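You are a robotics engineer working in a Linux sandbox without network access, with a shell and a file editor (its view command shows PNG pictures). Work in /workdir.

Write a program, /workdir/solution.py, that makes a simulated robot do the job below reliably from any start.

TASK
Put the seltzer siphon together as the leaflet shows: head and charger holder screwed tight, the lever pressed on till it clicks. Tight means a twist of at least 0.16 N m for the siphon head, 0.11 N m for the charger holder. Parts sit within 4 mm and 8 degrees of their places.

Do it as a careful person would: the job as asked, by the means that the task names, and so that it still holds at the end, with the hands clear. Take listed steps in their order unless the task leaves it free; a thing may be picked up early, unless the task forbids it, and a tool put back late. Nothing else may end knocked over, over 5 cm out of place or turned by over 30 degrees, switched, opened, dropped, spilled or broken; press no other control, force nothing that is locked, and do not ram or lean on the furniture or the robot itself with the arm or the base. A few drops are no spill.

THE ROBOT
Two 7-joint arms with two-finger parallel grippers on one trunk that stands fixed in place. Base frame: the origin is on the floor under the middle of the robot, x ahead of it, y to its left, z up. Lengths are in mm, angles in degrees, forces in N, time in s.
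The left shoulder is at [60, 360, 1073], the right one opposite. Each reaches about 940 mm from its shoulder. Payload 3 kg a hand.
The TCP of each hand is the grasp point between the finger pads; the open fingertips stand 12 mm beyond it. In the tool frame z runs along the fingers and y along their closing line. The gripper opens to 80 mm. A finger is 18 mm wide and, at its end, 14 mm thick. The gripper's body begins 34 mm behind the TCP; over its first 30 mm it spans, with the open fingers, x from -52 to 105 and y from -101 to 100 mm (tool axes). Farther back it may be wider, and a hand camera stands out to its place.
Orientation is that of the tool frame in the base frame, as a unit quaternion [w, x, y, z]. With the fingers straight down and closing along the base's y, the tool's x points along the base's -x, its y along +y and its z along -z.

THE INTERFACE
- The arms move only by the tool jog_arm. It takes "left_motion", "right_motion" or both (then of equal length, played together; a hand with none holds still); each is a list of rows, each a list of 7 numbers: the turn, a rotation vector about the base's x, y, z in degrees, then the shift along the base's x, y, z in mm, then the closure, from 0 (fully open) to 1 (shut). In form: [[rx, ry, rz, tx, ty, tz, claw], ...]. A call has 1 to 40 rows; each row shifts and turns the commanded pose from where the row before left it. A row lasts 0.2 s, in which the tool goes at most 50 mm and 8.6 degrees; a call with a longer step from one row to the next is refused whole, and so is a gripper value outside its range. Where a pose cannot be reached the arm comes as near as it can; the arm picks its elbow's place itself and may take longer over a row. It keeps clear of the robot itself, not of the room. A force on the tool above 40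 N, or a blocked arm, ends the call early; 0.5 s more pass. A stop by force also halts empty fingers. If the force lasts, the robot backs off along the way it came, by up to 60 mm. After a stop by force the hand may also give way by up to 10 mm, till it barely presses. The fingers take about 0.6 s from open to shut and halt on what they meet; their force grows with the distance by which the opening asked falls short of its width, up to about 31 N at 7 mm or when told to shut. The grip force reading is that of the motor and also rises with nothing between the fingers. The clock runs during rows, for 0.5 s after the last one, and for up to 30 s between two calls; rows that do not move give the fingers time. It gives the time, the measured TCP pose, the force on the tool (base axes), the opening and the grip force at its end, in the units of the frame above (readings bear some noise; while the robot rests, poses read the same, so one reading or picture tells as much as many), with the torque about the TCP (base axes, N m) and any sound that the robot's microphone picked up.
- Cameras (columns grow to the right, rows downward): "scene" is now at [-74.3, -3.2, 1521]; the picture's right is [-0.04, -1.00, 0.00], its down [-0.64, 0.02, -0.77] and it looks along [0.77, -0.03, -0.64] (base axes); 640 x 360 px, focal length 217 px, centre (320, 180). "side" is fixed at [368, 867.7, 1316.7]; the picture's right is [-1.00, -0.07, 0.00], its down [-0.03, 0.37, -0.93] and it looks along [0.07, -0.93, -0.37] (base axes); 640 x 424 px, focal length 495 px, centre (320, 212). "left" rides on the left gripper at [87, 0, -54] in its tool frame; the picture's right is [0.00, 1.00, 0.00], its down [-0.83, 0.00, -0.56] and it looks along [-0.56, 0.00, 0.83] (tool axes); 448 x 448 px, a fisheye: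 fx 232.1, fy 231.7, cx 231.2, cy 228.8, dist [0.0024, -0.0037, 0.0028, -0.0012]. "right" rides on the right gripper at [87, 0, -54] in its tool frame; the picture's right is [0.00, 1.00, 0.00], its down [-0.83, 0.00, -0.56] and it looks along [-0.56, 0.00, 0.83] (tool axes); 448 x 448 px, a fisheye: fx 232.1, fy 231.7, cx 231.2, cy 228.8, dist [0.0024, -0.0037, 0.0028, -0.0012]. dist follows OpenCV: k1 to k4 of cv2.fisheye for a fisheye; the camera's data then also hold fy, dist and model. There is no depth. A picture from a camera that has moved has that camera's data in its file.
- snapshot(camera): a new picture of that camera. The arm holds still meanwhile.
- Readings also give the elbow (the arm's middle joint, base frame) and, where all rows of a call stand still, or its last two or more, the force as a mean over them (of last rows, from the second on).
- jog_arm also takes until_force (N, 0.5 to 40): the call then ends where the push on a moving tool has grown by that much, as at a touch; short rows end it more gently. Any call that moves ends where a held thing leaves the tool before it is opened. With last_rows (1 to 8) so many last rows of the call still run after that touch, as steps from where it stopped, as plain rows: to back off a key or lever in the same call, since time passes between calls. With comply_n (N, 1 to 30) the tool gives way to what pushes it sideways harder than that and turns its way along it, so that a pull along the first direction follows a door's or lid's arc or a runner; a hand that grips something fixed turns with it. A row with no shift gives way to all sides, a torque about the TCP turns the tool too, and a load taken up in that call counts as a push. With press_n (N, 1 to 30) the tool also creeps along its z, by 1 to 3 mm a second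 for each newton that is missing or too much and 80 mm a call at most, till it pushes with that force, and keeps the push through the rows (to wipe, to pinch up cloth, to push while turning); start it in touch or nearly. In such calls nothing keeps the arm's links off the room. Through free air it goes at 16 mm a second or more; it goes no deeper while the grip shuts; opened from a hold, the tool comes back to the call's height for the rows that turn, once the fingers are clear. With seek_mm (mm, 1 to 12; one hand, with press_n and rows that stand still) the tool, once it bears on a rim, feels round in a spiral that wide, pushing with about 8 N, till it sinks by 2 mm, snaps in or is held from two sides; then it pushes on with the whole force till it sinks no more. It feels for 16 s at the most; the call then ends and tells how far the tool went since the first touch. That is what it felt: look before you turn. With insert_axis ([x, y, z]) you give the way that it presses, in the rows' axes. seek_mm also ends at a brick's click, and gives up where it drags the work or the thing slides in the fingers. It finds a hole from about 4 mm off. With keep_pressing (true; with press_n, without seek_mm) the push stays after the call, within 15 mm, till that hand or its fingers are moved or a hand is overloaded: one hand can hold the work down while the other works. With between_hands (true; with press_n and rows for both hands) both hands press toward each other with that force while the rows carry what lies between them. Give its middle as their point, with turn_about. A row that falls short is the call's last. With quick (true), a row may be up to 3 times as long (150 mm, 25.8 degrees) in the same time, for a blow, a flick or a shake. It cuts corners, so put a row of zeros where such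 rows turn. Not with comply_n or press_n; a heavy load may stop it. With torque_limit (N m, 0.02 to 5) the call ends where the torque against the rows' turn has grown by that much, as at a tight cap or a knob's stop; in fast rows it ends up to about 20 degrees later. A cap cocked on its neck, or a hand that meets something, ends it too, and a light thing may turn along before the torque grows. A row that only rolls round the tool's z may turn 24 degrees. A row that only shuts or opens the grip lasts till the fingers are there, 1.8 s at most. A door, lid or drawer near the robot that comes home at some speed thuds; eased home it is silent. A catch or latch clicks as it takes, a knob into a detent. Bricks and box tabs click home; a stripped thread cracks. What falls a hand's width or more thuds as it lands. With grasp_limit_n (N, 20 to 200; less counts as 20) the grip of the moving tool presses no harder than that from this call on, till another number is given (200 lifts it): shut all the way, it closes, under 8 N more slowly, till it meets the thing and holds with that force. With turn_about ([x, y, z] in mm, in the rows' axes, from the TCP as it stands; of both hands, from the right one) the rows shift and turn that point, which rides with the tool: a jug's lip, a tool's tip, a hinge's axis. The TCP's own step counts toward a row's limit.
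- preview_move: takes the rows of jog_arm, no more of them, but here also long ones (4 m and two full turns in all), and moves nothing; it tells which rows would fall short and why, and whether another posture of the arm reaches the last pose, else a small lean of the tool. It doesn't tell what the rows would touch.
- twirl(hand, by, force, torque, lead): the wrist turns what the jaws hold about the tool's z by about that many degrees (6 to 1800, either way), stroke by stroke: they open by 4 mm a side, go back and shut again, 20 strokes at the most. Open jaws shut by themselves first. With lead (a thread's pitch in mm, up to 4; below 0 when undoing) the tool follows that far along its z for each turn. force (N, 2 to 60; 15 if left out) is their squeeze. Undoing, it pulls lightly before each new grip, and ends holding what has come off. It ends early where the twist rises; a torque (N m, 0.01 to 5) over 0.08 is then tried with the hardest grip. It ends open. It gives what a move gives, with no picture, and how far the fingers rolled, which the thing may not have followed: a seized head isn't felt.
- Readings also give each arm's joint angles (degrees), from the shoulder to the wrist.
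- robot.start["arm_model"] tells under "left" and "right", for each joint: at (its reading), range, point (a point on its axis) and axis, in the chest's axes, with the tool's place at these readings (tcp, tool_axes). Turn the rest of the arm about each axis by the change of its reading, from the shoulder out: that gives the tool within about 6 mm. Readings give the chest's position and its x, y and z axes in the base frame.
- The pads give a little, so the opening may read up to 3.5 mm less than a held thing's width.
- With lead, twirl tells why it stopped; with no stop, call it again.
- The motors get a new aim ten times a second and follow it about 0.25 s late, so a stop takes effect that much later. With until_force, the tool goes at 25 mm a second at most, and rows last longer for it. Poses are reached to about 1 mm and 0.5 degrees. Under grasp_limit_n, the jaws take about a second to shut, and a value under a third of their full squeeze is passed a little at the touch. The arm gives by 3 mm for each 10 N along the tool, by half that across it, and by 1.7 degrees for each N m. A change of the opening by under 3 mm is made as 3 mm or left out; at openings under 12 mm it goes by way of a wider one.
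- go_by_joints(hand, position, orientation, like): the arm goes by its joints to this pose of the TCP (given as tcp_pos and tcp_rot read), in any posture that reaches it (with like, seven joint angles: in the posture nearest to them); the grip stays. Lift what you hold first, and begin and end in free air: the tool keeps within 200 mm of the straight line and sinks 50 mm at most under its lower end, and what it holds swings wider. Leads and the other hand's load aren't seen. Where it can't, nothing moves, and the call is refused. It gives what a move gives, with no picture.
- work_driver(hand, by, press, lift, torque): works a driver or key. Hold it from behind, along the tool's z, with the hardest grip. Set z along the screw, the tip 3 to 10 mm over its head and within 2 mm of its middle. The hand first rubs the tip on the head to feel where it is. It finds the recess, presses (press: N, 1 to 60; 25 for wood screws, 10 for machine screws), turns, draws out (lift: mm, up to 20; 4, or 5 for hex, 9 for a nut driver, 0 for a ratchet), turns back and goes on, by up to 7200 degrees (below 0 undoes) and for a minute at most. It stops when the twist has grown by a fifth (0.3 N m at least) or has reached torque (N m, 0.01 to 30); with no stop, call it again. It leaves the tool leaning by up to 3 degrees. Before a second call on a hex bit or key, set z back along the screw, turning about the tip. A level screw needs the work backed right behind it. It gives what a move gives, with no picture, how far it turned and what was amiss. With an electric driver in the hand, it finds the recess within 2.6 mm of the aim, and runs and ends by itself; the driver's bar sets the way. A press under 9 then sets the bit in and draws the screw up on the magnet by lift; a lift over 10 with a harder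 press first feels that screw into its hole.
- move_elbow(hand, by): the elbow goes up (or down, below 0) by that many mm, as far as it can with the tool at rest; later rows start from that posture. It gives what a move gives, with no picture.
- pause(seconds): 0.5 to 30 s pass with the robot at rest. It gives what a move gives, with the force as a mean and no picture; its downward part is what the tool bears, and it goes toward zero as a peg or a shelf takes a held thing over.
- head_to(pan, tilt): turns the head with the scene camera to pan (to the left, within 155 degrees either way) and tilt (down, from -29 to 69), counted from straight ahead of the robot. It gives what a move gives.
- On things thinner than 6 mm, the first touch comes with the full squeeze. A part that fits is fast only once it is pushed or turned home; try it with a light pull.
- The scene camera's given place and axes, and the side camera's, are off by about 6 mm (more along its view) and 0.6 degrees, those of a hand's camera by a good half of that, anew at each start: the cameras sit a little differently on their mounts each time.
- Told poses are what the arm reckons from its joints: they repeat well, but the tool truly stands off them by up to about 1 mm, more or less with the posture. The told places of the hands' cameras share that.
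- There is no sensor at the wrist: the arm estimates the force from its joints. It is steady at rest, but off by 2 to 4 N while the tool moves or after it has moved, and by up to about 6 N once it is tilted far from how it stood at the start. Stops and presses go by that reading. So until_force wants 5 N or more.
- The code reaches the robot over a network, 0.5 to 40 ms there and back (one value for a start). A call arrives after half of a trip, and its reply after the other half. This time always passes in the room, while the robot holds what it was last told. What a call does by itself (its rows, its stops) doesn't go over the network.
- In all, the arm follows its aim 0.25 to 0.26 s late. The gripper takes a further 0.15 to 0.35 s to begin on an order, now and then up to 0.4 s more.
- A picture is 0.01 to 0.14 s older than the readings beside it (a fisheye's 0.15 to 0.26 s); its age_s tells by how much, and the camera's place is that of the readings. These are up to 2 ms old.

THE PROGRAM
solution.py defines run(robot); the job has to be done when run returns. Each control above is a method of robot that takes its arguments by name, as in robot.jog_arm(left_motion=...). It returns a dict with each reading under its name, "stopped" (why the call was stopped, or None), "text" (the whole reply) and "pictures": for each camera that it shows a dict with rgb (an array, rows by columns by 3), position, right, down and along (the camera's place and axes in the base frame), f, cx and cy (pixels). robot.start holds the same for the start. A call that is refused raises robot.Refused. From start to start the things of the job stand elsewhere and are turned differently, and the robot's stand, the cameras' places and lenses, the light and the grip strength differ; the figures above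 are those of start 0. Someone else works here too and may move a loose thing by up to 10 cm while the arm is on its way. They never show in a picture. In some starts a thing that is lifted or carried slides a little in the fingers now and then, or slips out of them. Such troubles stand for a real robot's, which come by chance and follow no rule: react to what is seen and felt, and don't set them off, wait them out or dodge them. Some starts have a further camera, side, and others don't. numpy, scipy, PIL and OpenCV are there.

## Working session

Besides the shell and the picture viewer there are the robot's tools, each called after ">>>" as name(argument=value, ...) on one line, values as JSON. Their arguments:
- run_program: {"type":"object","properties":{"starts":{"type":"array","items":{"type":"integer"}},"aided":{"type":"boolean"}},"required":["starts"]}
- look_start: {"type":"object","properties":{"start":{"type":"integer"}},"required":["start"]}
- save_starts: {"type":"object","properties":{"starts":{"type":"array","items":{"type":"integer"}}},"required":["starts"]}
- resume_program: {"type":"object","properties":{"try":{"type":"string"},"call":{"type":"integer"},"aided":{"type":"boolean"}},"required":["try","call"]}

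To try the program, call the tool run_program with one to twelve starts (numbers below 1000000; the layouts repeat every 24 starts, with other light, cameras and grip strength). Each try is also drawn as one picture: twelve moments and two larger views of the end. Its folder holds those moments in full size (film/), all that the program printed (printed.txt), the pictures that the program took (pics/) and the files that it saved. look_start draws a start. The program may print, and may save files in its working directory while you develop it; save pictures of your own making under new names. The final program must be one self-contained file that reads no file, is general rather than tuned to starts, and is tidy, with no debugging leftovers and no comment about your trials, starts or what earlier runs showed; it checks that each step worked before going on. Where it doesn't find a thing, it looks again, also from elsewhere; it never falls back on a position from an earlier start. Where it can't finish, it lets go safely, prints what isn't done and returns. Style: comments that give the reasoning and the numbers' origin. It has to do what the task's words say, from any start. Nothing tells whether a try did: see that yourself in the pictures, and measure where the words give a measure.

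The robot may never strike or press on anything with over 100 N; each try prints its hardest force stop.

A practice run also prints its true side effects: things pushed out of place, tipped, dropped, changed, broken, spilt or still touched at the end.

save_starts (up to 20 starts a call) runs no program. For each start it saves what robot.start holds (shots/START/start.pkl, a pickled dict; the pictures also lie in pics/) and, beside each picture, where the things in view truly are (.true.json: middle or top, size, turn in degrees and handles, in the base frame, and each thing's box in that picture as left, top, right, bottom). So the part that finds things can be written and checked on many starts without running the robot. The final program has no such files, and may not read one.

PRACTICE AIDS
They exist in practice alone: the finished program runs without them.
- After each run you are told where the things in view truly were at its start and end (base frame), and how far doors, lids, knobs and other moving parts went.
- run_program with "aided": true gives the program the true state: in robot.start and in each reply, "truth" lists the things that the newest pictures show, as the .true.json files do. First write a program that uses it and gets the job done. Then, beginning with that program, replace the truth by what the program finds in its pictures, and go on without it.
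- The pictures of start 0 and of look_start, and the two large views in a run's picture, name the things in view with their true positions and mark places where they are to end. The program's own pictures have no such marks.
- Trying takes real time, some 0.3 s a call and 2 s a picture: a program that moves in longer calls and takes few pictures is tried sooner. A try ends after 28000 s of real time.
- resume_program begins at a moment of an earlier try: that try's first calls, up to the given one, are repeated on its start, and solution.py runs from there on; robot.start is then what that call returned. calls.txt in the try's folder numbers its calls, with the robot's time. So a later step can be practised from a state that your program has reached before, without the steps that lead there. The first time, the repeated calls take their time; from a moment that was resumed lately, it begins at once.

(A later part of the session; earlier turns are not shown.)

```bash
cd /workdir; cat dev/lib0.py dev/e17.py dev/truth.py dev/t10.py dev/t11.py; for i in 10 11 12 13; do echo "--- e$i"; cat dev/e$i.py; done
```

```text
import numpy as np, cv2, json, pickle, math
from scipy.spatial.transform import Rotation as Rot

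def rv(v): return Rot.from_rotvec(np.radians(np.asarray(v,float))).as_matrix()
def Rx(a): return rv([a,0,0])
def Ry(a): return rv([0,a,0])
def Rz(a): return rv([0,0,a])
DOWN=np.diag([-1.,1,-1])
def q2R(q): return Rot.from_quat([q[1],q[2],q[3],q[0]]).as_matrix()
def R2q(R):
    q=Rot.from_matrix(R).as_quat(); return [float(q[3]),float(q[0]),float(q[1]),float(q[2])]
def unit(v):
    v=np.asarray(v,float); return v/np.linalg.norm(v)
CAM_P=np.array([87.,0,-54]); CAM_A=unit([-.5635,0,.8261])
class Bot:
    def __init__(s,robot):
        s.r=robot; s.last=robot.start
        s.p={h:np.array(s.last[h+'_tcp_pos'],float) for h in('left','right')}
        s.R={h:q2R(s.last[h+'_tcp_rot']) for h in('left','right')}
        s.claw={h:(1.0 if s.last[h+'_grip_force']>5 else max(0,1-s.last[h+'_opening']/80)) for h in('left','right')}
        s.T={}; s.note(s.last); s.n=0
    def note(s,r):
        if 'left_tcp_pos' in r: s.last=r
        tr=r.get('truth')
        if tr:
            if isinstance(tr,dict): tr=tr.get('things',[])
            for t in tr: s.T[t['name']]=t
        return r
    def meas(s,h): return np.array(s.last[h+'_tcp_pos'],float),q2R(s.last[h+'_tcp_rot'])
    def sync(s,h): s.p[h],s.R[h]=s.meas(h)
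    def go(s,h,p=None,R=None,op=None,step=40,astep=7,hold=0,**kw):
        p=s.p[h] if p is None else np.asarray(p,float); R=s.R[h] if R is None else R
        if op is not None: s.claw[h]=float(np.clip(1-op/80,0,1))
        d=p-s.p[h]; w=np.degrees(Rot.from_matrix(R@s.R[h].T).as_rotvec())
        n=max(1,math.ceil(np.linalg.norm(d)/step),math.ceil(np.linalg.norm(w)/astep))
        rows=[[*map(float,w/n),*map(float,d/n),s.claw[h]]]*n+[[0,0,0,0,0,0,s.claw[h]]]*hold
        for i in range(0,len(rows),40):
            r=s.note(s.r.jog_arm(**{h+'_motion':rows[i:i+40]},**kw))
            if r['stopped']: break
        s.p[h],s.R[h]=p,R
        if r['stopped'] or 'press_n' in kw or 'comply_n' in kw:
            s.sync(h)
        if r['stopped']: print('STOP',r['stopped'])
        return r
    def snap(s,cam,name=None):
        r=s.note(s.r.snapshot(camera=cam))
        pic=r['pictures'][cam]
        s.n+=1
        pickle.dump({'pic':pic,'truth':r.get('truth'),'read':{k:v for k,v in s.last.items() if k not in('pictures','text','truth')}},open(f's{s.n:03d}_{name or cam}.pkl','wb'))
        return pic
    def look(s,h,target,R,dist,**kw):
        cam=np.asarray(target,float)-R@CAM_A*dist
        return s.go(h,cam-R@CAM_P,R,**kw)
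    def show(s,h,tag=''):
        l=s.last
        print(tag,h,'t',l['time'],'pos',l[h+'_tcp_pos'],'cmd',np.round(s.p[h],1),'F',l[h+'_contact_force'],'M',l[h+'_moment'],'op',l[h+'_opening'],'gf',l[h+'_grip_force'],'J',l[h+'_joint angles'])
STD=('time','left_','right_','chest','head pan','left joints','right joints')
def extra(r): return ' | '.join(l for l in r['text'].split('\n') if not l.startswith(STD))
def tr(b,*names):
    b.snap('side')
    for n in names:
        for k,t in b.T.items():
            if n in k: print('  TRUE',k,t['centre'],t['yaw'],t['tilt'],t['foot_top_z'])
def brief(b,h,tag,r=None):
    l=b.last
    print(tag,l['time'],l[h+'_tcp_pos'],'F',l[h+'_contact_force'],'M',l[h+'_moment'],'op',l[h+'_opening'],l[h+'_grip_force'],extra(r or l))
def TR(yaw,tilt): return Rz(yaw)@Ry(-tilt)@DOWN
def V(*a): return np.array(a,float)
def run(robot):
    b=Bot(robot)
    b.go('right',[690,-330,1050],TR(0,0))
    for h,s,pts in (('left',1,[(690,150,0,0),(690,150,75,80),(690,150,-100,80),(720,-10,-25,0)]),('right',-1,[(690,-330,0,0),(690,-330,-75,80),(690,-330,100,80),(760,-170,15,0)])):
        for x,y,yaw,op in pts:
            b.go(h,[x,y,1050],TR(yaw,0),op=op,hold=3,astep=8.4); b.snap(h,h)
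        b.go(h,[600,300*s,1080],TR(0,0))
import json,glob,pickle
def truth(s):
    T={}
    for f in glob.glob(f'/workdir/shots/{s}/pics/*.true.json'):
        for t in json.load(open(f))['things']:
            T[(t['name'],tuple(t['centre']))]=t
    return list(T.values())
if __name__=='__main__':
    for s in range(24):
        d=pickle.load(open(f'/workdir/shots/{s}/start.pkl','rb'))
        print('==',s,d['left_tcp_pos'],d['right_tcp_pos'],d['chest position'],list(d['pictures']),d['pictures']['scene']['f'],d['pictures']['left']['f'], d['pictures']['scene']['position'])
        for t in sorted(truth(s),key=lambda t:t['name']):
            if 'coupe' in t['name']: continue
            print('   ',t['name'],[int(v) for v in t['centre']],[int(v) for v in t['size']],t['yaw'],t['tilt'],t['foot_top_z'],{k:v for k,v in t.items() if k not in('name','centre','size','yaw','tilt','foot_top_z','box')} or '')
from t8 import *
ims=[]
for d in sorted(glob.glob('/workdir/runs/023*')):
    s=int(d[-2:])
    pics,mounts,told=loadpics(sorted(glob.glob(d+'/s0*.pkl'))); calibrate(pics,mounts)
    B2=true_bodies(truth(s%24)); use=[B2[k] for k in('bottle','seal','rack')]
    fit(pics,use,[Play([m],[3,3,3,.4,.4,.4]) for m in mounts.values()]+[Play([b],[3,3,.1,0,0,2]) for b in use]+[Play([p.tools[p.hand] for p in g],[.5,.5,.5,.05,.05,.05]) for g in (pics[:3],pics[3:4],pics[4:7],pics[7:])],B2.values())
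    t=time.time(); posts=strangers(pics,list(B2.values())); print(len(posts),round(time.time()-t,1),end='; ')
    m=np.stack([np.nanmean(laid_on_plane(pics,[p.data['rgb'][...,c].astype(np.float32) for p in pics],735),0) for c in(2,1,0)],-1)
    m=cv2.resize(np.nan_to_num(m).astype(np.uint8)[::-1,::-1],None,fx=1.8,fy=1.8)
    for x,y,r,top in posts:
        c=cv2.applyColorMap(np.uint8([[(top-730)*2.3]]),cv2.COLORMAP_JET)[0,0].tolist()
        cv2.circle(m,(int((560-y)/4*1.8),int((1040-x)/4*1.8)),2,c,-1)
    ims.append(m)
grid(ims,3)
from vt import *
class Fake:
    def __init__(s,n): s.start=pickle.load(open(f'/workdir/shots/{n}/start.pkl','rb'))
if __name__=='__main__':
    R=Rig(Fake(12)); R.things=true_bodies(truth(12))
    for h in HANDS: print(R.arms[h].home_joints,R.arms[h].limits.tolist())
    b=R.things['bottle']
    for h in HANDS:
      for tilt in (60,75):
        yaws=np.arange(0,130,15)*-SIDE[h]
        T=np.array([tool_pose(b.pose[:3,3]+[0,0,96],y,tilt)@shift(z=-6) for y in yaws])
        t=time.time(); j,st=R.arms[h].reach(T); print(h,tilt,st,R.rate(h,T,80,[b]),round(time.time()-t,2)); print(j[[2,4,6]].round())
--- e10
def run(robot):
    b=Bot(robot); T=b.T; h='right'
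    B=V(633,-67,0)
    b.go(h,op=64,hold=3); b.go(h,b.p[h]+[0,0,70],step=15); b.sync(h)
    b.go('left',op=80,hold=3); b.go('left',b.p['left']-unit(b.R['left'][:,2]*[1,1,0])*50,step=10); b.go('left',b.p['left']+[0,0,40],step=10); b.go('left',b.p['left']+[-40,100,40]); b.sync('left'); b.go('left',[560,150,980],TR(-70,40))
    tr(b,'body','head','lever','soda'); yaw=T['siphon head']['yaw']
    t=T['siphon lever']; L=V(*t['centre'][:2],0)+Rz(t['yaw'])@[21.5,0,0]
    b.go(h,L+[0,0,1000],TR(46,0),op=40); b.go(h,L+[0,0,790],step=20); b.snap(h,'lever'); b.go(h,L+[0,0,746],step=8); brief(b,h,'at'); b.go(h,op=0,hold=3); brief(b,h,'shut')
    b.go(h,L+[0,0,1000],step=25); b.go(h,B+[0,0,1000],TR(yaw+180,0)); b.go(h,B+[0,0,982],step=5,hold=2); b.snap(h,'above'); b.snap('left','obs'); tr(b,'lever')
    for z in (976,974,972,970,968,966,964,962,960,958,956,954):
        r=b.go(h,B+[0,0,z],step=3,hold=3); brief(b,h,'down %d'%z)
        if b.last['right_contact_force'][2]>25: break
    b.go(h,B+[0,0,b.last['right_tcp_pos'][2]]); b.go(h,op=40,hold=3); b.go(h,B+[0,0,1000],step=10); b.snap(h,'after'); b.snap('left','obs'); tr(b,'body','head','lever')
    b.go('left',[520,300,1020])
    C=V(*T['soda charger']['centre'][:2],0); S=B+Rz(yaw)@[0,40,0]
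    b.go(h,C+[0,0,1000],TR(90,0)); b.go(h,C+[0,0,1000],TR(-40,0)); b.go(h,C+[0,0,830],step=20); b.snap(h,'charger'); b.go(h,C+[0,0,782],step=8); b.go(h,op=0,hold=3); brief(b,h,'shut')
    b.go(h,C+[0,0,1030],step=25); b.go(h,S+[0,0,1030],TR(10,0)); b.go('left',[560,190,980]); b.go(h,S+[0,0,1004],step=8,hold=2); b.snap(h,'above'); b.snap('left','obs'); tr(b,'soda')
    for z in (990,980,976,973,970,967,964):
        r=b.go(h,S+[0,0,z],step=3,hold=3); brief(b,h,'down %d'%z)
        if b.last['right_contact_force'][2]>10: break
    b.go(h,S+[0,0,b.last['right_tcp_pos'][2]]); b.go(h,op=40,hold=3); b.go(h,S+[0,0,1030],step=10); b.snap(h,'after'); b.snap('left','obs'); tr(b,'body','head','soda')
--- e11
def run(robot):
    b=Bot(robot); T=b.T; h='right'
    B=V(633,-67,0); yaw=24
    L=V(570,-252,0)+Rz(-131)@[21.5,0,0]
    b.go(h,b.p[h]+[0,0,50],op=40); b.go(h,L+[0,0,790],TR(49,0),step=20); b.go(h,L+[0,0,746],step=8); b.go(h,op=0,hold=3); brief(b,h,'shut')
    b.go(h,L+[0,0,1000],step=25); b.go(h,B+[0,0,1000],TR(yaw+180,0)); b.sync(h); b.go(h,B+[0,0,982],step=5,hold=2); b.snap(h,'above'); b.snap('left','obs'); tr(b,'lever')
    for z in (976,974,972,970,968,966,964,962,960,958,956,954):
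        r=b.go(h,B+[0,0,z],step=3,hold=3); print(z,r['right_tcp_pos'],r['right_contact_force'],extra(r))
        if b.last['right_contact_force'][2]>25: break
    b.go(h,B+[0,0,b.last['right_tcp_pos'][2]]); b.go(h,op=40,hold=3); b.go(h,B+[0,0,1000],step=10); b.snap(h,'after'); b.snap('left','obs'); tr(b,'lever')
    b.go('left',[520,300,1020])
    C=V(612,60,0); S=B+Rz(yaw)@[0,40,0]
    b.go(h,C+[0,0,1000],TR(90,0)); b.go(h,C+[0,0,1000],TR(-40,0)); b.go(h,C+[0,0,830],step=20); b.go(h,C+[0,0,782],step=8); b.go(h,op=0,hold=3)
    b.go(h,C+[0,0,1040],step=25); b.go(h,S+[0,0,1040],TR(10,0)); b.go(h,S+[0,0,971],step=5)
    b.go(h,op=30,hold=3); b.go(h,S+[0,0,1040],step=10); tr(b,'soda','holder')
    t=T['charger holder']; Hc=V(*t['centre']); u=Rz(t['yaw'])@[1,0,0]; R=TR(t['yaw'],-45); G=Hc+u*8; P=G-R[:,2]*3.5
    b.go(h,[700,-250,1040],TR(t['yaw'],0),op=60); b.go(h,P+[0,0,100],R); b.show(h); b.sync(h); b.go(h,P+[0,0,1],R,step=8); b.snap(h,'holder'); b.go(h,op=0,hold=3); brief(b,h,'shut')
    R=TR(t['yaw'],45); Q=V(720,-230,0); P2=Q+[0,0,730+37+1]-R[:,2]*3.5
    b.go(h,P+[0,0,70],step=15); b.go(h,P2+[0,0,40],R); b.show(h); b.go(h,P2,step=6);  b.snap(h,'holder'); tr(b,'holder'); b.go(h,op=60,hold=3); b.go(h,P2+[0,0,60],step=10); tr(b,'holder')
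    Q=V(*T['charger holder']['centre'][:2],0); b.go(h,Q+[0,0,830],TR(90,0)); b.go(h,Q+[0,0,772],step=8); b.go(h,op=0,hold=3); brief(b,h,'shut')
    b.go(h,Q+[0,0,1050],step=25)
    RL=TR(-65,75); PL=B+[0,0,826]-RL[:,2]*6; a=unit(RL[:,2]*[1,1,0])
    b.go('left',PL-a*130+[0,0,100],RL); b.sync('left'); b.go('left',PL-a*60,RL,step=15); b.go('left',PL,step=6); b.go('left',op=0,hold=3); brief(b,'left','hold')
    b.go(h,S+[0,0,1050],TR(200,0)); b.go(h,S+[0,0,1032],step=6,hold=2); b.snap(h,'above'); tr(b,'holder')
    for z in (1000,992,988,985,982,979,976):
        r=b.go(h,S+[0,0,z],step=3,hold=3); print(z,r['right_tcp_pos'],r['right_contact_force'],extra(r))
        if b.last['right_contact_force'][2]>6: break
    b.snap(h,'on'); tr(b,'holder')
--- e12
def run(robot):
    b=Bot(robot); T=b.T; h='right'
    B=V(633,-67,0); yaw=24; b.p[h]=B+[0,0,954]
    for z in (952,950,948,946):
        r=b.go(h,B+[0,0,z],step=3,hold=3); print(z,r['right_tcp_pos'],r['right_contact_force'],extra(r),[k for k in r if not k.startswith(STD)])
        if b.last['right_contact_force'][2]>32 or 'click' in r['text']: break
    b.go(h,B+[0,0,b.last['right_tcp_pos'][2]]); b.go(h,op=40,hold=3); b.go(h,B+[0,0,1000],step=10); b.snap(h,'after'); b.snap('left','obs'); tr(b,'lever')
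    b.go('left',[520,300,1020])
    C=V(612,60,0); S=B+Rz(yaw)@[0,40,0]
    b.go(h,C+[0,0,1000],TR(90,0)); b.go(h,C+[0,0,1000],TR(-40,0)); b.go(h,C+[0,0,830],step=20); b.go(h,C+[0,0,782],step=8); b.go(h,op=0,hold=3)
    b.go(h,C+[0,0,1040],step=25); b.go(h,S+[0,0,1040],TR(10,0)); b.go(h,S+[0,0,971],step=5)
    b.go(h,op=30,hold=3); b.go(h,S+[0,0,1040],step=10)
    b.go(h,[794,-255,1000],TR(88,0),op=60); b.go(h,[794,-255,800],step=25); b.go(h,[794,-255,749],step=10); b.go(h,op=0,hold=3); brief(b,h,'shut')
    b.go(h,[794,-255,790]); b.go(h,[760,-260,790],TR(-60,0)); b.go(h,[760,-260,750],step=8); b.go(h,op=60,hold=3); b.go(h,[760,-260,800]); tr(b,'holder')
    t=T['charger holder']; Hc=V(*t['centre']); u=Rz(t['yaw'])@[1,0,0]; R=TR(t['yaw'],-45); G=Hc+u*8; P=G-R[:,2]*3.5
    b.go(h,P+[0,0,50],R); b.show(h); b.sync(h); b.go(h,P+[0,0,1],R,step=8); b.go(h,op=0,hold=3); brief(b,h,'shut')
    R=TR(-50,45); Q=V(800,-330,0); P2=Q+[0,0,730+37+1]-R[:,2]*3.5
    b.go(h,P+[0,0,70],step=15); b.go(h,R=TR(-60,0)); b.go(h,R=TR(88,0)); R=TR(88,45); Q=V(720,-230,0); P2=Q+[0,0,730+37+1]-R[:,2]*3.5
    b.go(h,P2+[0,0,40],R); b.sync(h); b.go(h,P2,R,step=6); b.go(h,op=60,hold=3); b.go(h,P2+[0,0,60],step=10); tr(b,'holder','body')
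    Q=V(*T['charger holder']['centre'][:2],0); b.go(h,Q+[0,0,830],TR(90,0)); b.go(h,Q+[0,0,772],step=8); b.go(h,op=0,hold=3); brief(b,h,'shut')
    b.go(h,Q+[0,0,1050],step=25)
    RL=TR(-65,75); PL=B+[0,0,826]-RL[:,2]*6; a=unit(RL[:,2]*[1,1,0])
    b.go('left',PL-a*130+[0,0,100],RL); b.sync('left'); b.go('left',PL-a*60,RL,step=15); b.go('left',PL,step=6); b.go('left',op=0,hold=3); brief(b,'left','hold')
    b.go(h,S+[0,0,1050],TR(200,0)); b.go(h,S+[0,0,1032],step=6,hold=2); b.snap(h,'above'); tr(b,'holder')
    for z in (1000,988,985,982,979,976):
        r=b.go(h,S+[0,0,z],step=3,hold=3); print(z,r['right_tcp_pos'],r['right_contact_force'],extra(r))
        if b.last['right_contact_force'][2]>4: break
    b.snap(h,'on'); tr(b,'holder')
--- e13
def run(robot):
    b=Bot(robot); T=b.T; h='right'
    B=V(633,-67,0); yaw=24; S=B+Rz(yaw)@[0,40,0]; tr(b,'holder'); T['charger holder']['yaw']=-60
    t=T['charger holder']; Hc=V(*t['centre']); u=Rz(t['yaw'])@[1,0,0]; R=TR(t['yaw'],-45); G=Hc+u*8; P=G-R[:,2]*3.5
    b.go(h,P+[0,0,50],R); b.show(h); b.sync(h); b.go(h,P+[0,0,1],R,step=8); b.go(h,op=0,hold=3); brief(b,h,'shut')
    R=TR(-50,45); Q=V(800,-330,0); P2=Q+[0,0,730+37+1]-R[:,2]*3.5
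    b.go(h,P+[0,0,70],step=15); b.go(h,R=TR(-60,0)); b.go(h,R=TR(88,0)); R=TR(88,45); Q=V(720,-230,0); P2=Q+[0,0,730+37+1]-R[:,2]*3.5
    b.go(h,P2+[0,0,40],R); b.sync(h); b.go(h,P2,R,step=6); b.go(h,op=60,hold=3); b.go(h,P2+[0,0,60],step=10); tr(b,'holder','body')
    Q=V(*T['charger holder']['centre'][:2],0); b.go(h,Q+[0,0,830],TR(90,0)); b.go(h,Q+[0,0,772],step=8); b.go(h,op=0,hold=3); brief(b,h,'shut')
    b.go(h,Q+[0,0,1050],step=25)
    RL=TR(-65,75); PL=B+[0,0,826]-RL[:,2]*6; a=unit(RL[:,2]*[1,1,0])
    b.go('left',PL-a*130+[0,0,100],RL); b.sync('left'); b.go('left',PL-a*60,RL,step=15); b.go('left',PL,step=6); b.go('left',op=0,hold=3); brief(b,'left','hold')
    b.go(h,S+[0,0,1050],TR(200,0)); b.go(h,S+[0,0,1032],step=6,hold=2); b.snap(h,'above'); tr(b,'holder')
    for z in (1000,988,985,982,979,976):
        r=b.go(h,S+[0,0,z],step=3,hold=3); print(z,r['right_tcp_pos'],r['right_contact_force'],extra(r))
        if b.last['right_contact_force'][2]>4: break
    b.snap(h,'on'); tr(b,'holder')

    def J(rows,**k): return b.note(robot.jog_arm(right_motion=rows,**k))
    def say(tag):
        l=b.last; R=q2R(l['right_tcp_rot']); print(tag,l['time'],l['right_tcp_pos'],round(np.degrees(np.arctan2(-R[1,0],-R[0,0]))),l['right_contact_force'][2],l['right_moment'][2],l['right_opening'],extra(l)[:150])
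    done=False
    for stroke in range(3):
        for i in range(3 if stroke<2 else 9):
            r=J([[0,0,-5 if stroke<2 else -2.5,0,0,0,1]]*(18 if stroke<2 else 12),press_n=4,torque_limit=0.35); say('turn')
            if r['stopped']: done=True; break
        tr(b,'holder')
        if done: break
        J([[0,0,0,0,0,2,1]]); J([[0,0,0,0,0,0,.5]]*4); J([[0,0,18,0,0,0,.5]]*15); J([[0,0,0,0,0,0,1]]*4); say('regrip')
    b.snap(h,'on'); tr(b,'head','lever')
```

View /workdir/start0/pics/000_side.png

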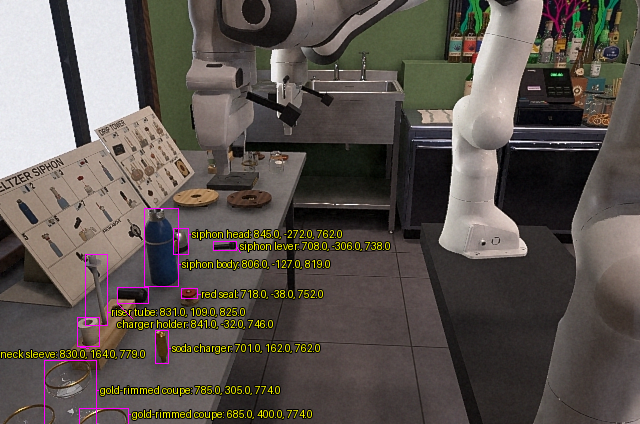

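View /workdir/dev/layouts.png

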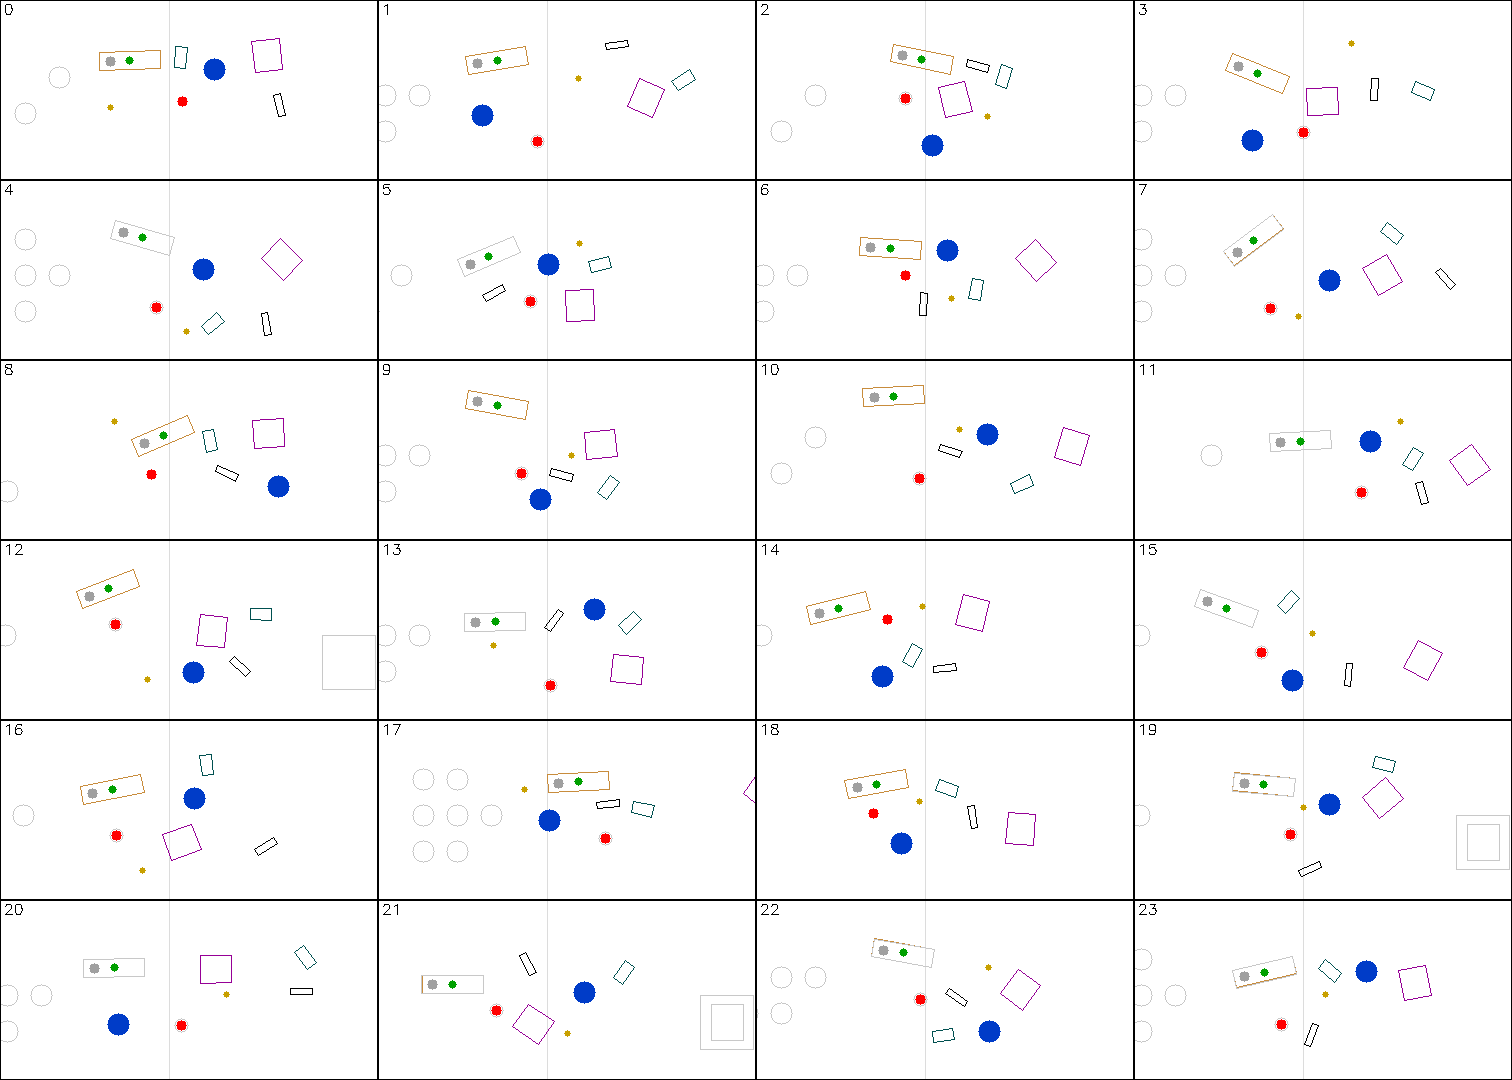

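```bash
cd /workdir && ls runs | tr '\n' ' '; cat dev/e9.py dev/e14.py dev/e15.py dev/e16.py; for r in 011 012 018 019; do for d in runs/${r}_*; do echo "== $d"; grep -v TRUE $d/printed.txt | cut -c1-210 | tail -22; done; done
```

```text
002_start1 004_start0 005_start1 006_start1 007_start12 008_start12 009_start12 010_start12 011_start12 012_start12 013_start12 014_start12 015_start12 016_start12 017_start12 018_start12 019_start12 020_start12 021_start12 022_start24 022_start26 022_start28 022_start29 022_start32 022_start33 022_start34 022_start41 023_start48 023_start49 023_start50 023_start51 023_start53 023_start56 023_start57 023_start59 023_start60 023_start65 023_start67 023_start69 def run(robot):
    b=Bot(robot); T=b.T; h='right'
    def J(rows,**k): return b.note(robot.jog_arm(right_motion=rows,**k))
    def say(tag):
        l=b.last; R=q2R(l['right_tcp_rot']); print(tag,l['right_tcp_pos'][2],round(np.degrees(np.arctan2(-R[1,0],-R[0,0])),1),l['right_contact_force'][2],l['right_moment'][2],l['left_moment'][2],l['right_opening'],extra(l)[:150])
    say('start')
    for i in range(26):
        r=J([[0,0,-1,0,0,0,1]]*3+[[0,0,0,0,0,0,1]]*2); say(3*i+3)
        if i%8==7: tr(b,'head')
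        if 'crack' in r['text']: break
def run(robot):
    b=Bot(robot); T=b.T; h='right'
    def J(rows,**k): return b.note(robot.jog_arm(right_motion=rows,**k))
    def say(tag):
        l=b.last; R=q2R(l['right_tcp_rot']); print(tag,l['right_tcp_pos'][2],round(np.degrees(np.arctan2(-R[1,0],-R[0,0])),1),l['right_contact_force'][2],l['right_moment'][2],l['right_opening'],extra(l)[:250])
    J([[0,0,3,0,0,0,1]]);J([[0,0,0,0,0,0,.52]]*4); J([[0,0,0,0,0,3.5,.52]]*2); J([[0,0,18,0,0,0,.52]]*10); J([[0,0,0,0,0,0,1]]*4); say('regrip')
    m0=b.last['right_moment'][2]
    for i in range(40):
        r=J([[0,0,-2,0,0,0,1]]*(4 if i<6 else 2)+[[0,0,0,0,0,0,1]]*2); say(i)
        if r['right_moment'][2]-m0>0.6 or 'heard' in r: break
        if i>24: break
    tr(b,'holder')
    r=b.note(robot.twirl(hand='right',by=40,torque=0.2,lead=2,force=30)); print(extra(r)); tr(b,'holder')
    b.sync(h); b.claw[h]=.4; b.go(h,b.p[h]+[0,0,60],step=15); b.go(h,b.p[h]+[0,-200,30]);
    b.go('left',b.p['left']+[0,0,10],step=5); b.go('left',b.p['left']+[-20,110,0],Rz(-35)@b.R['left'],step=10); b.go('left',b.p['left']+[0,0,-10],step=4); b.go('left',op=80,hold=3); b.go('left',b.p['left']-unit(b.R['left'][:,2]*[1,1,0])*70,step=10)
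def run(robot):
    b=Bot(robot); T=b.T; h='right'
    def J(rows,**k): return b.note(robot.jog_arm(right_motion=rows,**k))
    def say(tag):
        l=b.last; R=q2R(l['right_tcp_rot']); print(round(np.degrees(np.arctan2(-R[1,0],-R[0,0]))),l['right_moment'][2],l['left_moment'][2],extra(l)[:250],end=' ; ')
    J([[0,0,0,0,0,0,.52]]*4); J([[0,0,18,0,0,0,.52]]*10); J([[0,0,0,0,0,0,1]]*4); say('regrip')
    for i in range(18):
        r=J([[0,0,-1,0,0,0,1]]*3+[[0,0,0,0,0,0,1]]*2); say(i)
        if 'heard' in r: break
        if i%4==3: tr(b,'holder')
    tr(b,'holder')
def run(robot):
    b=Bot(robot); log=[]
    def go(h,p=None,R=None,**k):
        q=b.last[h+'_joint angles']; a=b.meas(h); b.go(h,p,R,**k); log.append((h,q,a,b.meas(h),b.last[h+'_joint angles'],b.last[h+'_elbow'])); 
        if np.linalg.norm(b.meas(h)[0]-b.p[h])>3: b.sync(h)
    for h,s in (('left',1),('right',-1)):
        go(h,[600,300*s,1020],TR(0,-30),op=0,hold=4); b.snap(h,'cal'+h)
        go(h,op=80,hold=6); b.snap(h,'cal'+h)
    for h,pts in (('left',[(600,0),(730,130),(600,270)]),('right',[(730,-130),(600,-250),(740,-380),(600,-500)])):
        for x,y in pts:
            go(h,[x,y,1050],TR(0,0 if x<700 else -8),hold=2); b.snap(h,'sur'+h)
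    rng=np.random.default_rng(int(robot.start['left_tcp_pos'][0]*10))
    go('left',[450,450,1150],DOWN)
    for i in range(8):
        yaw=rng.uniform(-50,120); 
        go('right',[rng.uniform(520,760),rng.uniform(-400,0),rng.uniform(1060,1120)],TR(yaw,rng.uniform(-30,45)))
    pickle.dump((robot.start['arm_model'],log),open('joints.pkl','wb'))
== runs/011_start12
left_tcp_pos: [630.7, -61.3, 828.1]
left_tcp_rot: [0.516, 0.426, 0.667, -0.327]
left_contact_force: [2.4, 0.4, 3.7]
left_mean force: [2.31, 0.41, 3.64]
left_moment: [0.46, 0.46, 0.03]
left_opening: 61.4
left_grip_force: 33.3
left_joint angles: [-1.6, 51.0, 35.7, 103.7, 126.4, 35.2, -174.1]
left_elbow: [349.2, 320.0, 1220.0]
right_tcp_pos: [633.1, -67.3, 937.2]
right_tcp_rot: [0.001, -0.574, 0.819, -0.002]
right_contact_force: [-4.2, -2.3, 9.5]
right_mean force: [-4.17, -2.31, 9.55]
right_moment: [0.04, 0.11, 0.02]
right_opening: 45.9
right_grip_force: 33.8
right_joint angles: [10.7, 25.9, 18.1, 104.8, -10.3, 50.7, -36.5]
right_elbow: [260.0, -296.1, 1323.0]
right joints allow a turn about the tool's z of: [170.0, -200.0]
chest position: [-0.1, -0.1, 1073.1]
chest axes: [[1.0, 0.0, 0.0002], [0.0, 1.0, 0.0], [-0.0002, 0.0, 1.0]]
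head pan, tilt: [-2.9, 44.3]
== runs/012_start12
regrip 187.9 [632.9, -67.1, 936.5] 110 [0.1, 0.0, -1.0] -0.1 0.15 45.9 
turn 191.0 [632.8, -66.9, 936.1] 65 [-0.7, -1.0, 5.6] 0.16 0.08 45.9 
turn 193.3 [633.4, -66.8, 935.7] 20 [-1.8, -1.4, 3.6] 0.04 0.1 45.9 
turn 195.7 [633.0, -66.7, 935.2] -25 [-2.6, -1.5, 5.7] 0.07 0.06 45.9 
turn 198.0 [633.2, -66.7, 935.0] -69 [-0.6, -2.2, 6.0] 0.09 0.12 45.9 
ease 198.7 [633.1, -66.8, 935.0] -69 [1.0, -1.3, 0.2] 0.08 0.13 45.9 
up 202.0 [633.1, -67.0, 980.0] -70 [-1.1, 1.0, 0.4] 0.02 0.15 63.9 
regrip 207.7 [633.0, -67.2, 934.8] 110 [-1.2, -1.5, 0.6] 0.1 0.12 45.9 
turn 210.1 [632.7, -67.2, 934.4] 66 [-1.2, -0.6, 2.7] 0.07 -0.1 45.9 
turn 212.4 [632.8, -66.9, 934.2] 20 [-2.9, -1.4, 4.6] 0.1 -0.05 45.9 
turn 214.7 [632.8, -66.6, 933.9] -25 [-0.4, -1.8, 4.3] 0.05 -0.14 45.9 
turn 217.0 [632.8, -66.7, 933.4] -70 [-2.2, 0.2, 5.7] 0.12 -0.2 45.9 
ease 217.8 [632.7, -66.7, 933.4] -70 [-0.7, 0.9, -0.1] 0.1 -0.18 45.9 
up 220.8 [633.0, -66.9, 978.4] -70 [0.3, 0.7, -2.1] 0.02 -0.17 63.9 
regrip 226.2 [633.3, -67.3, 933.0] 110 [-0.4, -0.2, 1.9] 0.04 0.0 45.9 
turn 228.5 [632.8, -67.2, 932.4] 65 [0.2, -1.9, 5.1] 0.01 -0.03 45.9 
turn 231.7 [632.8, -67.0, 932.1] 20 [-1.3, -1.0, 4.6] 0.18 -0.01 45.9 
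turn 234.0 [632.8, -66.9, 931.8] -25 [-0.5, -0.9, 3.7] 0.07 -0.02 45.9 
turn 236.3 [632.9, -66.8, 931.4] -70 [-2.0, -2.8, 6.2] 0.0 -0.02 45.9 
ease 237.1 [632.8, -66.9, 931.4] -70 [-0.5, -2.2, 1.1] -0.02 0.02 45.9 
up 240.1 [633.4, -67.2, 976.1] -70 [1.0, -0.9, -0.3] 0.05 0.01 63.9 
regrip 245.9 [632.7, -67.1, 930.9] 110 [-1.4, -2.1, -0.7] 0.06 0.09 45.9 
== runs/018_start12
 right t 376.6 pos [765.3, -263.5, 798.7] cmd [ 765.2 -264.1  798.5] F [0.7, -0.2, -0.5] M [0.16, -0.14, -0.05] op 60.5 gf 0.1 J [3.9, 71.9, -13.4, 46.7, 48.5, 93.1, 45.3]
shut 380.4 [765.1, -264.2, 749.7] F [-1.9, -0.2, 2.3] M [-0.13, -0.39, -0.12] op 31.0 34.4 
shut 402.3 [719.2, -230.4, 772.2] F [-0.6, -0.8, -0.7] M [0.06, 0.07, 0.09] op 31.6 33.9 
hold 413.8 [630.8, -60.9, 827.5] F [1.1, -0.8, 4.7] M [0.51, 0.11, 0.02] op 61.4 34.1 
1000 [616.0, -31.3, 1001.3] [-1.7, 0.5, 2.2] 
988 [616.0, -31.3, 989.1] [-0.8, -0.6, -0.6] 
985 [616.1, -30.7, 988.1] [-1.8, -0.2, 3.3] 
982 [616.0, -30.7, 988.0] [-2.5, 0.3, 7.7] 
turn 431.2 [615.7, -31.0, 979.3] 110 3.3 0.05 31.6 
turn 435.4 [616.1, -30.9, 978.8] 20 2.7 0.0 31.6 
turn 439.5 [615.4, -30.9, 978.4] -70 3.7 -0.09 31.6 
regrip 447.2 [615.9, -31.5, 979.4] -160 1.3 0.12 31.6 
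turn 451.3 [615.9, -30.9, 978.7] 110 4.4 0.03 31.6 
turn 455.5 [616.2, -30.9, 978.2] 20 3.3 0.02 31.6 
turn 456.7 [616.1, -31.5, 978.1] 10 0.1 -0.02 31.6 stopped in row 4 (right hand): the torque grew by the amount asked; the commanded pose is now the measured one
== runs/019_start12
5 985.0 144.7 -1.4 0.0 30.7 
6 984.9 141.0 -1.0 0.06 30.7 
7 984.9 136.7 -1.1 0.1 30.7 
8 984.9 132.7 -1.2 0.11 30.7 
9 984.8 128.9 -0.2 0.04 30.7 
10 984.8 124.7 0.3 0.11 30.7 
11 984.8 121.0 0.4 0.08 30.7 
12 984.8 117.1 1.3 0.0 30.7 
13 984.8 112.8 0.3 -0.01 30.7 
14 984.8 108.8 1.7 -0.02 30.7 
15 984.7 105.0 -0.4 -0.06 30.7 
16 984.7 100.7 0.0 -0.06 30.7 
17 984.8 96.9 0.4 0.05 30.7 
18 984.7 92.8 0.4 0.06 30.7 
19 984.7 88.5 -0.2 -0.02 30.7 
20 984.7 84.7 0.6 -0.05 30.7 
21 984.7 80.8 0.4 -0.03 30.7 
22 984.6 76.8 0.3 0.0 30.7 
23 984.7 72.8 -0.3 0.02 30.7 
24 984.6 68.9 -0.4 -0.01 30.7 
25 984.6 64.8 1.2 0.06 30.7 
fingers rolled: 40.0 | strokes: 1
```

```bash
cd /workdir && for r in 013 020 021; do for d in runs/${r}_*; do echo "== $d"; cat $d/printed.txt | cut -c1-700 | tail -34 | tr '\n' ';'; echo; done; done; grep -n TRUE runs/018_start12/printed.txt runs/019_start12/printed.txt
```

```text
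== runs/013_start12
turn 248.9 [633.0, -67.1, 930.9] 82 [-2.0, -1.6, 1.1] -0.11 0.21 45.9 stopped in row 10 (right hand): the torque grew by the amount asked; the commanded pose is now the measured one;  TRUE siphon body [633.0, -67.0, 819.0] 150.0 0 [730.0, 908.0];  TRUE siphon head [640.0, -45.0, 928.0] 36.0 0 [896.0, 961.0];
== runs/020_start12
-15 984.7 0.05 0.04  ; -18 984.7 0.05 0.05  ; -21 984.7 0.09 0.05  ; -24 984.4 0.06 0.05  ; -27 984.4 0.04 0.07  ; -30 984.4 0.06 0.12  ; -33 984.3 0.04 0.15  ; -36 984.3 0.05 0.09  ; -39 984.3 0.08 0.19  ; -42 984.3 0.03 0.11  ; -45 984.2 0.08 0.17  ; -48 984.2 0.08 0.17  ; -51 984.2 0.09 0.21  ; -54 984.2 0.08 0.2  ; -57 984.2 0.12 0.19  ; -60 984.2 0.1 0.16  ; -63 984.1 0.06 0.14  ; -66 984.1 0.1 0.17  ;   TRUE charger holder [616.0, -33.0, 962.0] 27.0 0 [933.0, 991.0];-69 984.2 0.12 0.2  ; -72 984.0 0.07 0.17  ; -75 984.1 0.05 0.4  ;   TRUE charger holder [616.0, -33.0, 962.0] 18.0 0 [933.0, 991.0];-78 984.0 0.07 0.28  ; -81 984.0 0.07 0.3  ; -84 984.1 0.04 0.3  ;   TRUE charger holder [616.0, -33.0, 962.0] 9.0 0 [933.0, 991.0];-87 984.0 0.08 0.34  ; -90 983.9 0.06 0.27  ; -93 983.9 0.1 0.3  ;   TRUE charger holder [616.0, -33.0, 962.0] 0.0 0 [933.0, 991.0];fingers rolled: 11.0 | strokes: 2 | stopped: the twist at the wrist rose to the torque asked for;  TRUE charger holder [615.0, -33.0, 962.0] -21.0 0 [933.0, 991.0];  TRUE siphon head [644.0, -47.0, 928.0] 27.0 0 [896.0, 961.0];  TRUE siphon body [633.0, -68.0, 819.0] 153.0 0 [730.0, 908.0];
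== runs/021_start12
87 0.02 0.2  ; 84 0.12 0.0  ; 81 0.18 -0.01  ; 78 0.14 0.11  ; 75 0.24 0.04  ;   TRUE charger holder [615.0, -33.0, 962.0] -12.0 0 [933.0, 991.0];72 0.2 0.02  ; 69 0.2 -0.02  ; 66 0.13 -0.03  ; 63 0.36 -0.18  ;   TRUE charger holder [615.0, -33.0, 962.0] -23.0 0 [933.0, 990.0];60 0.31 -0.17  ; 57 0.27 -0.11  ; 54 0.36 -0.19  ; 52 0.6 -0.39  ;   TRUE charger holder [615.0, -33.0, 962.0] -23.0 0 [933.0, 991.0];49 0.78 -0.64  ; 46 0.68 -0.53  ; 43 0.57 -0.42  ; 40 0.55 -0.34  ;   TRUE charger holder [615.0, -33.0, 962.0] -23.0 0 [933.0, 990.0];36 0.5 -0.29  ; 33 0.44 -0.25  ;   TRUE charger holder [615.0, -33.0, 962.0] -23.0 0 [933.0, 990.0];
runs/018_start12/printed.txt:1:  TRUE charger holder [760.0, -255.0, 746.0] -150.0 90 [730.0, 762.0]
runs/018_start12/printed.txt:4:  TRUE charger holder [720.0, -229.0, 759.0] -91.0 0 [730.0, 787.0]
runs/018_start12/printed.txt:5:  TRUE siphon body [633.0, -67.0, 819.0] 150.0 0 [730.0, 908.0]
runs/018_start12/printed.txt:8:  TRUE charger holder [615.0, -32.0, 1019.0] 19.0 0 [990.0, 1048.0]
runs/018_start12/printed.txt:13:  TRUE charger holder [615.0, -31.0, 975.0] 19.0 0 [946.0, 1004.0]
runs/018_start12/printed.txt:17:  TRUE charger holder [616.0, -32.0, 965.0] 109.0 0 [936.0, 993.0]
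runs/018_start12/printed.txt:22:  TRUE charger holder [615.0, -32.0, 963.0] -79.0 0 [935.0, 992.0]
runs/018_start12/printed.txt:23:  TRUE siphon head [644.0, -47.0, 928.0] 26.0 0 [896.0, 961.0]
runs/018_start12/printed.txt:24:  TRUE siphon lever [614.0, -76.0, 959.0] 25.0 0 [950.0, 967.0]
runs/019_start12/printed.txt:28:  TRUE charger holder [616.0, -31.0, 963.0] 157.0 1 [934.0, 992.0]
runs/019_start12/printed.txt:30:  TRUE charger holder [615.0, -33.0, 963.0] 117.0 0 [934.0, 991.0]
```

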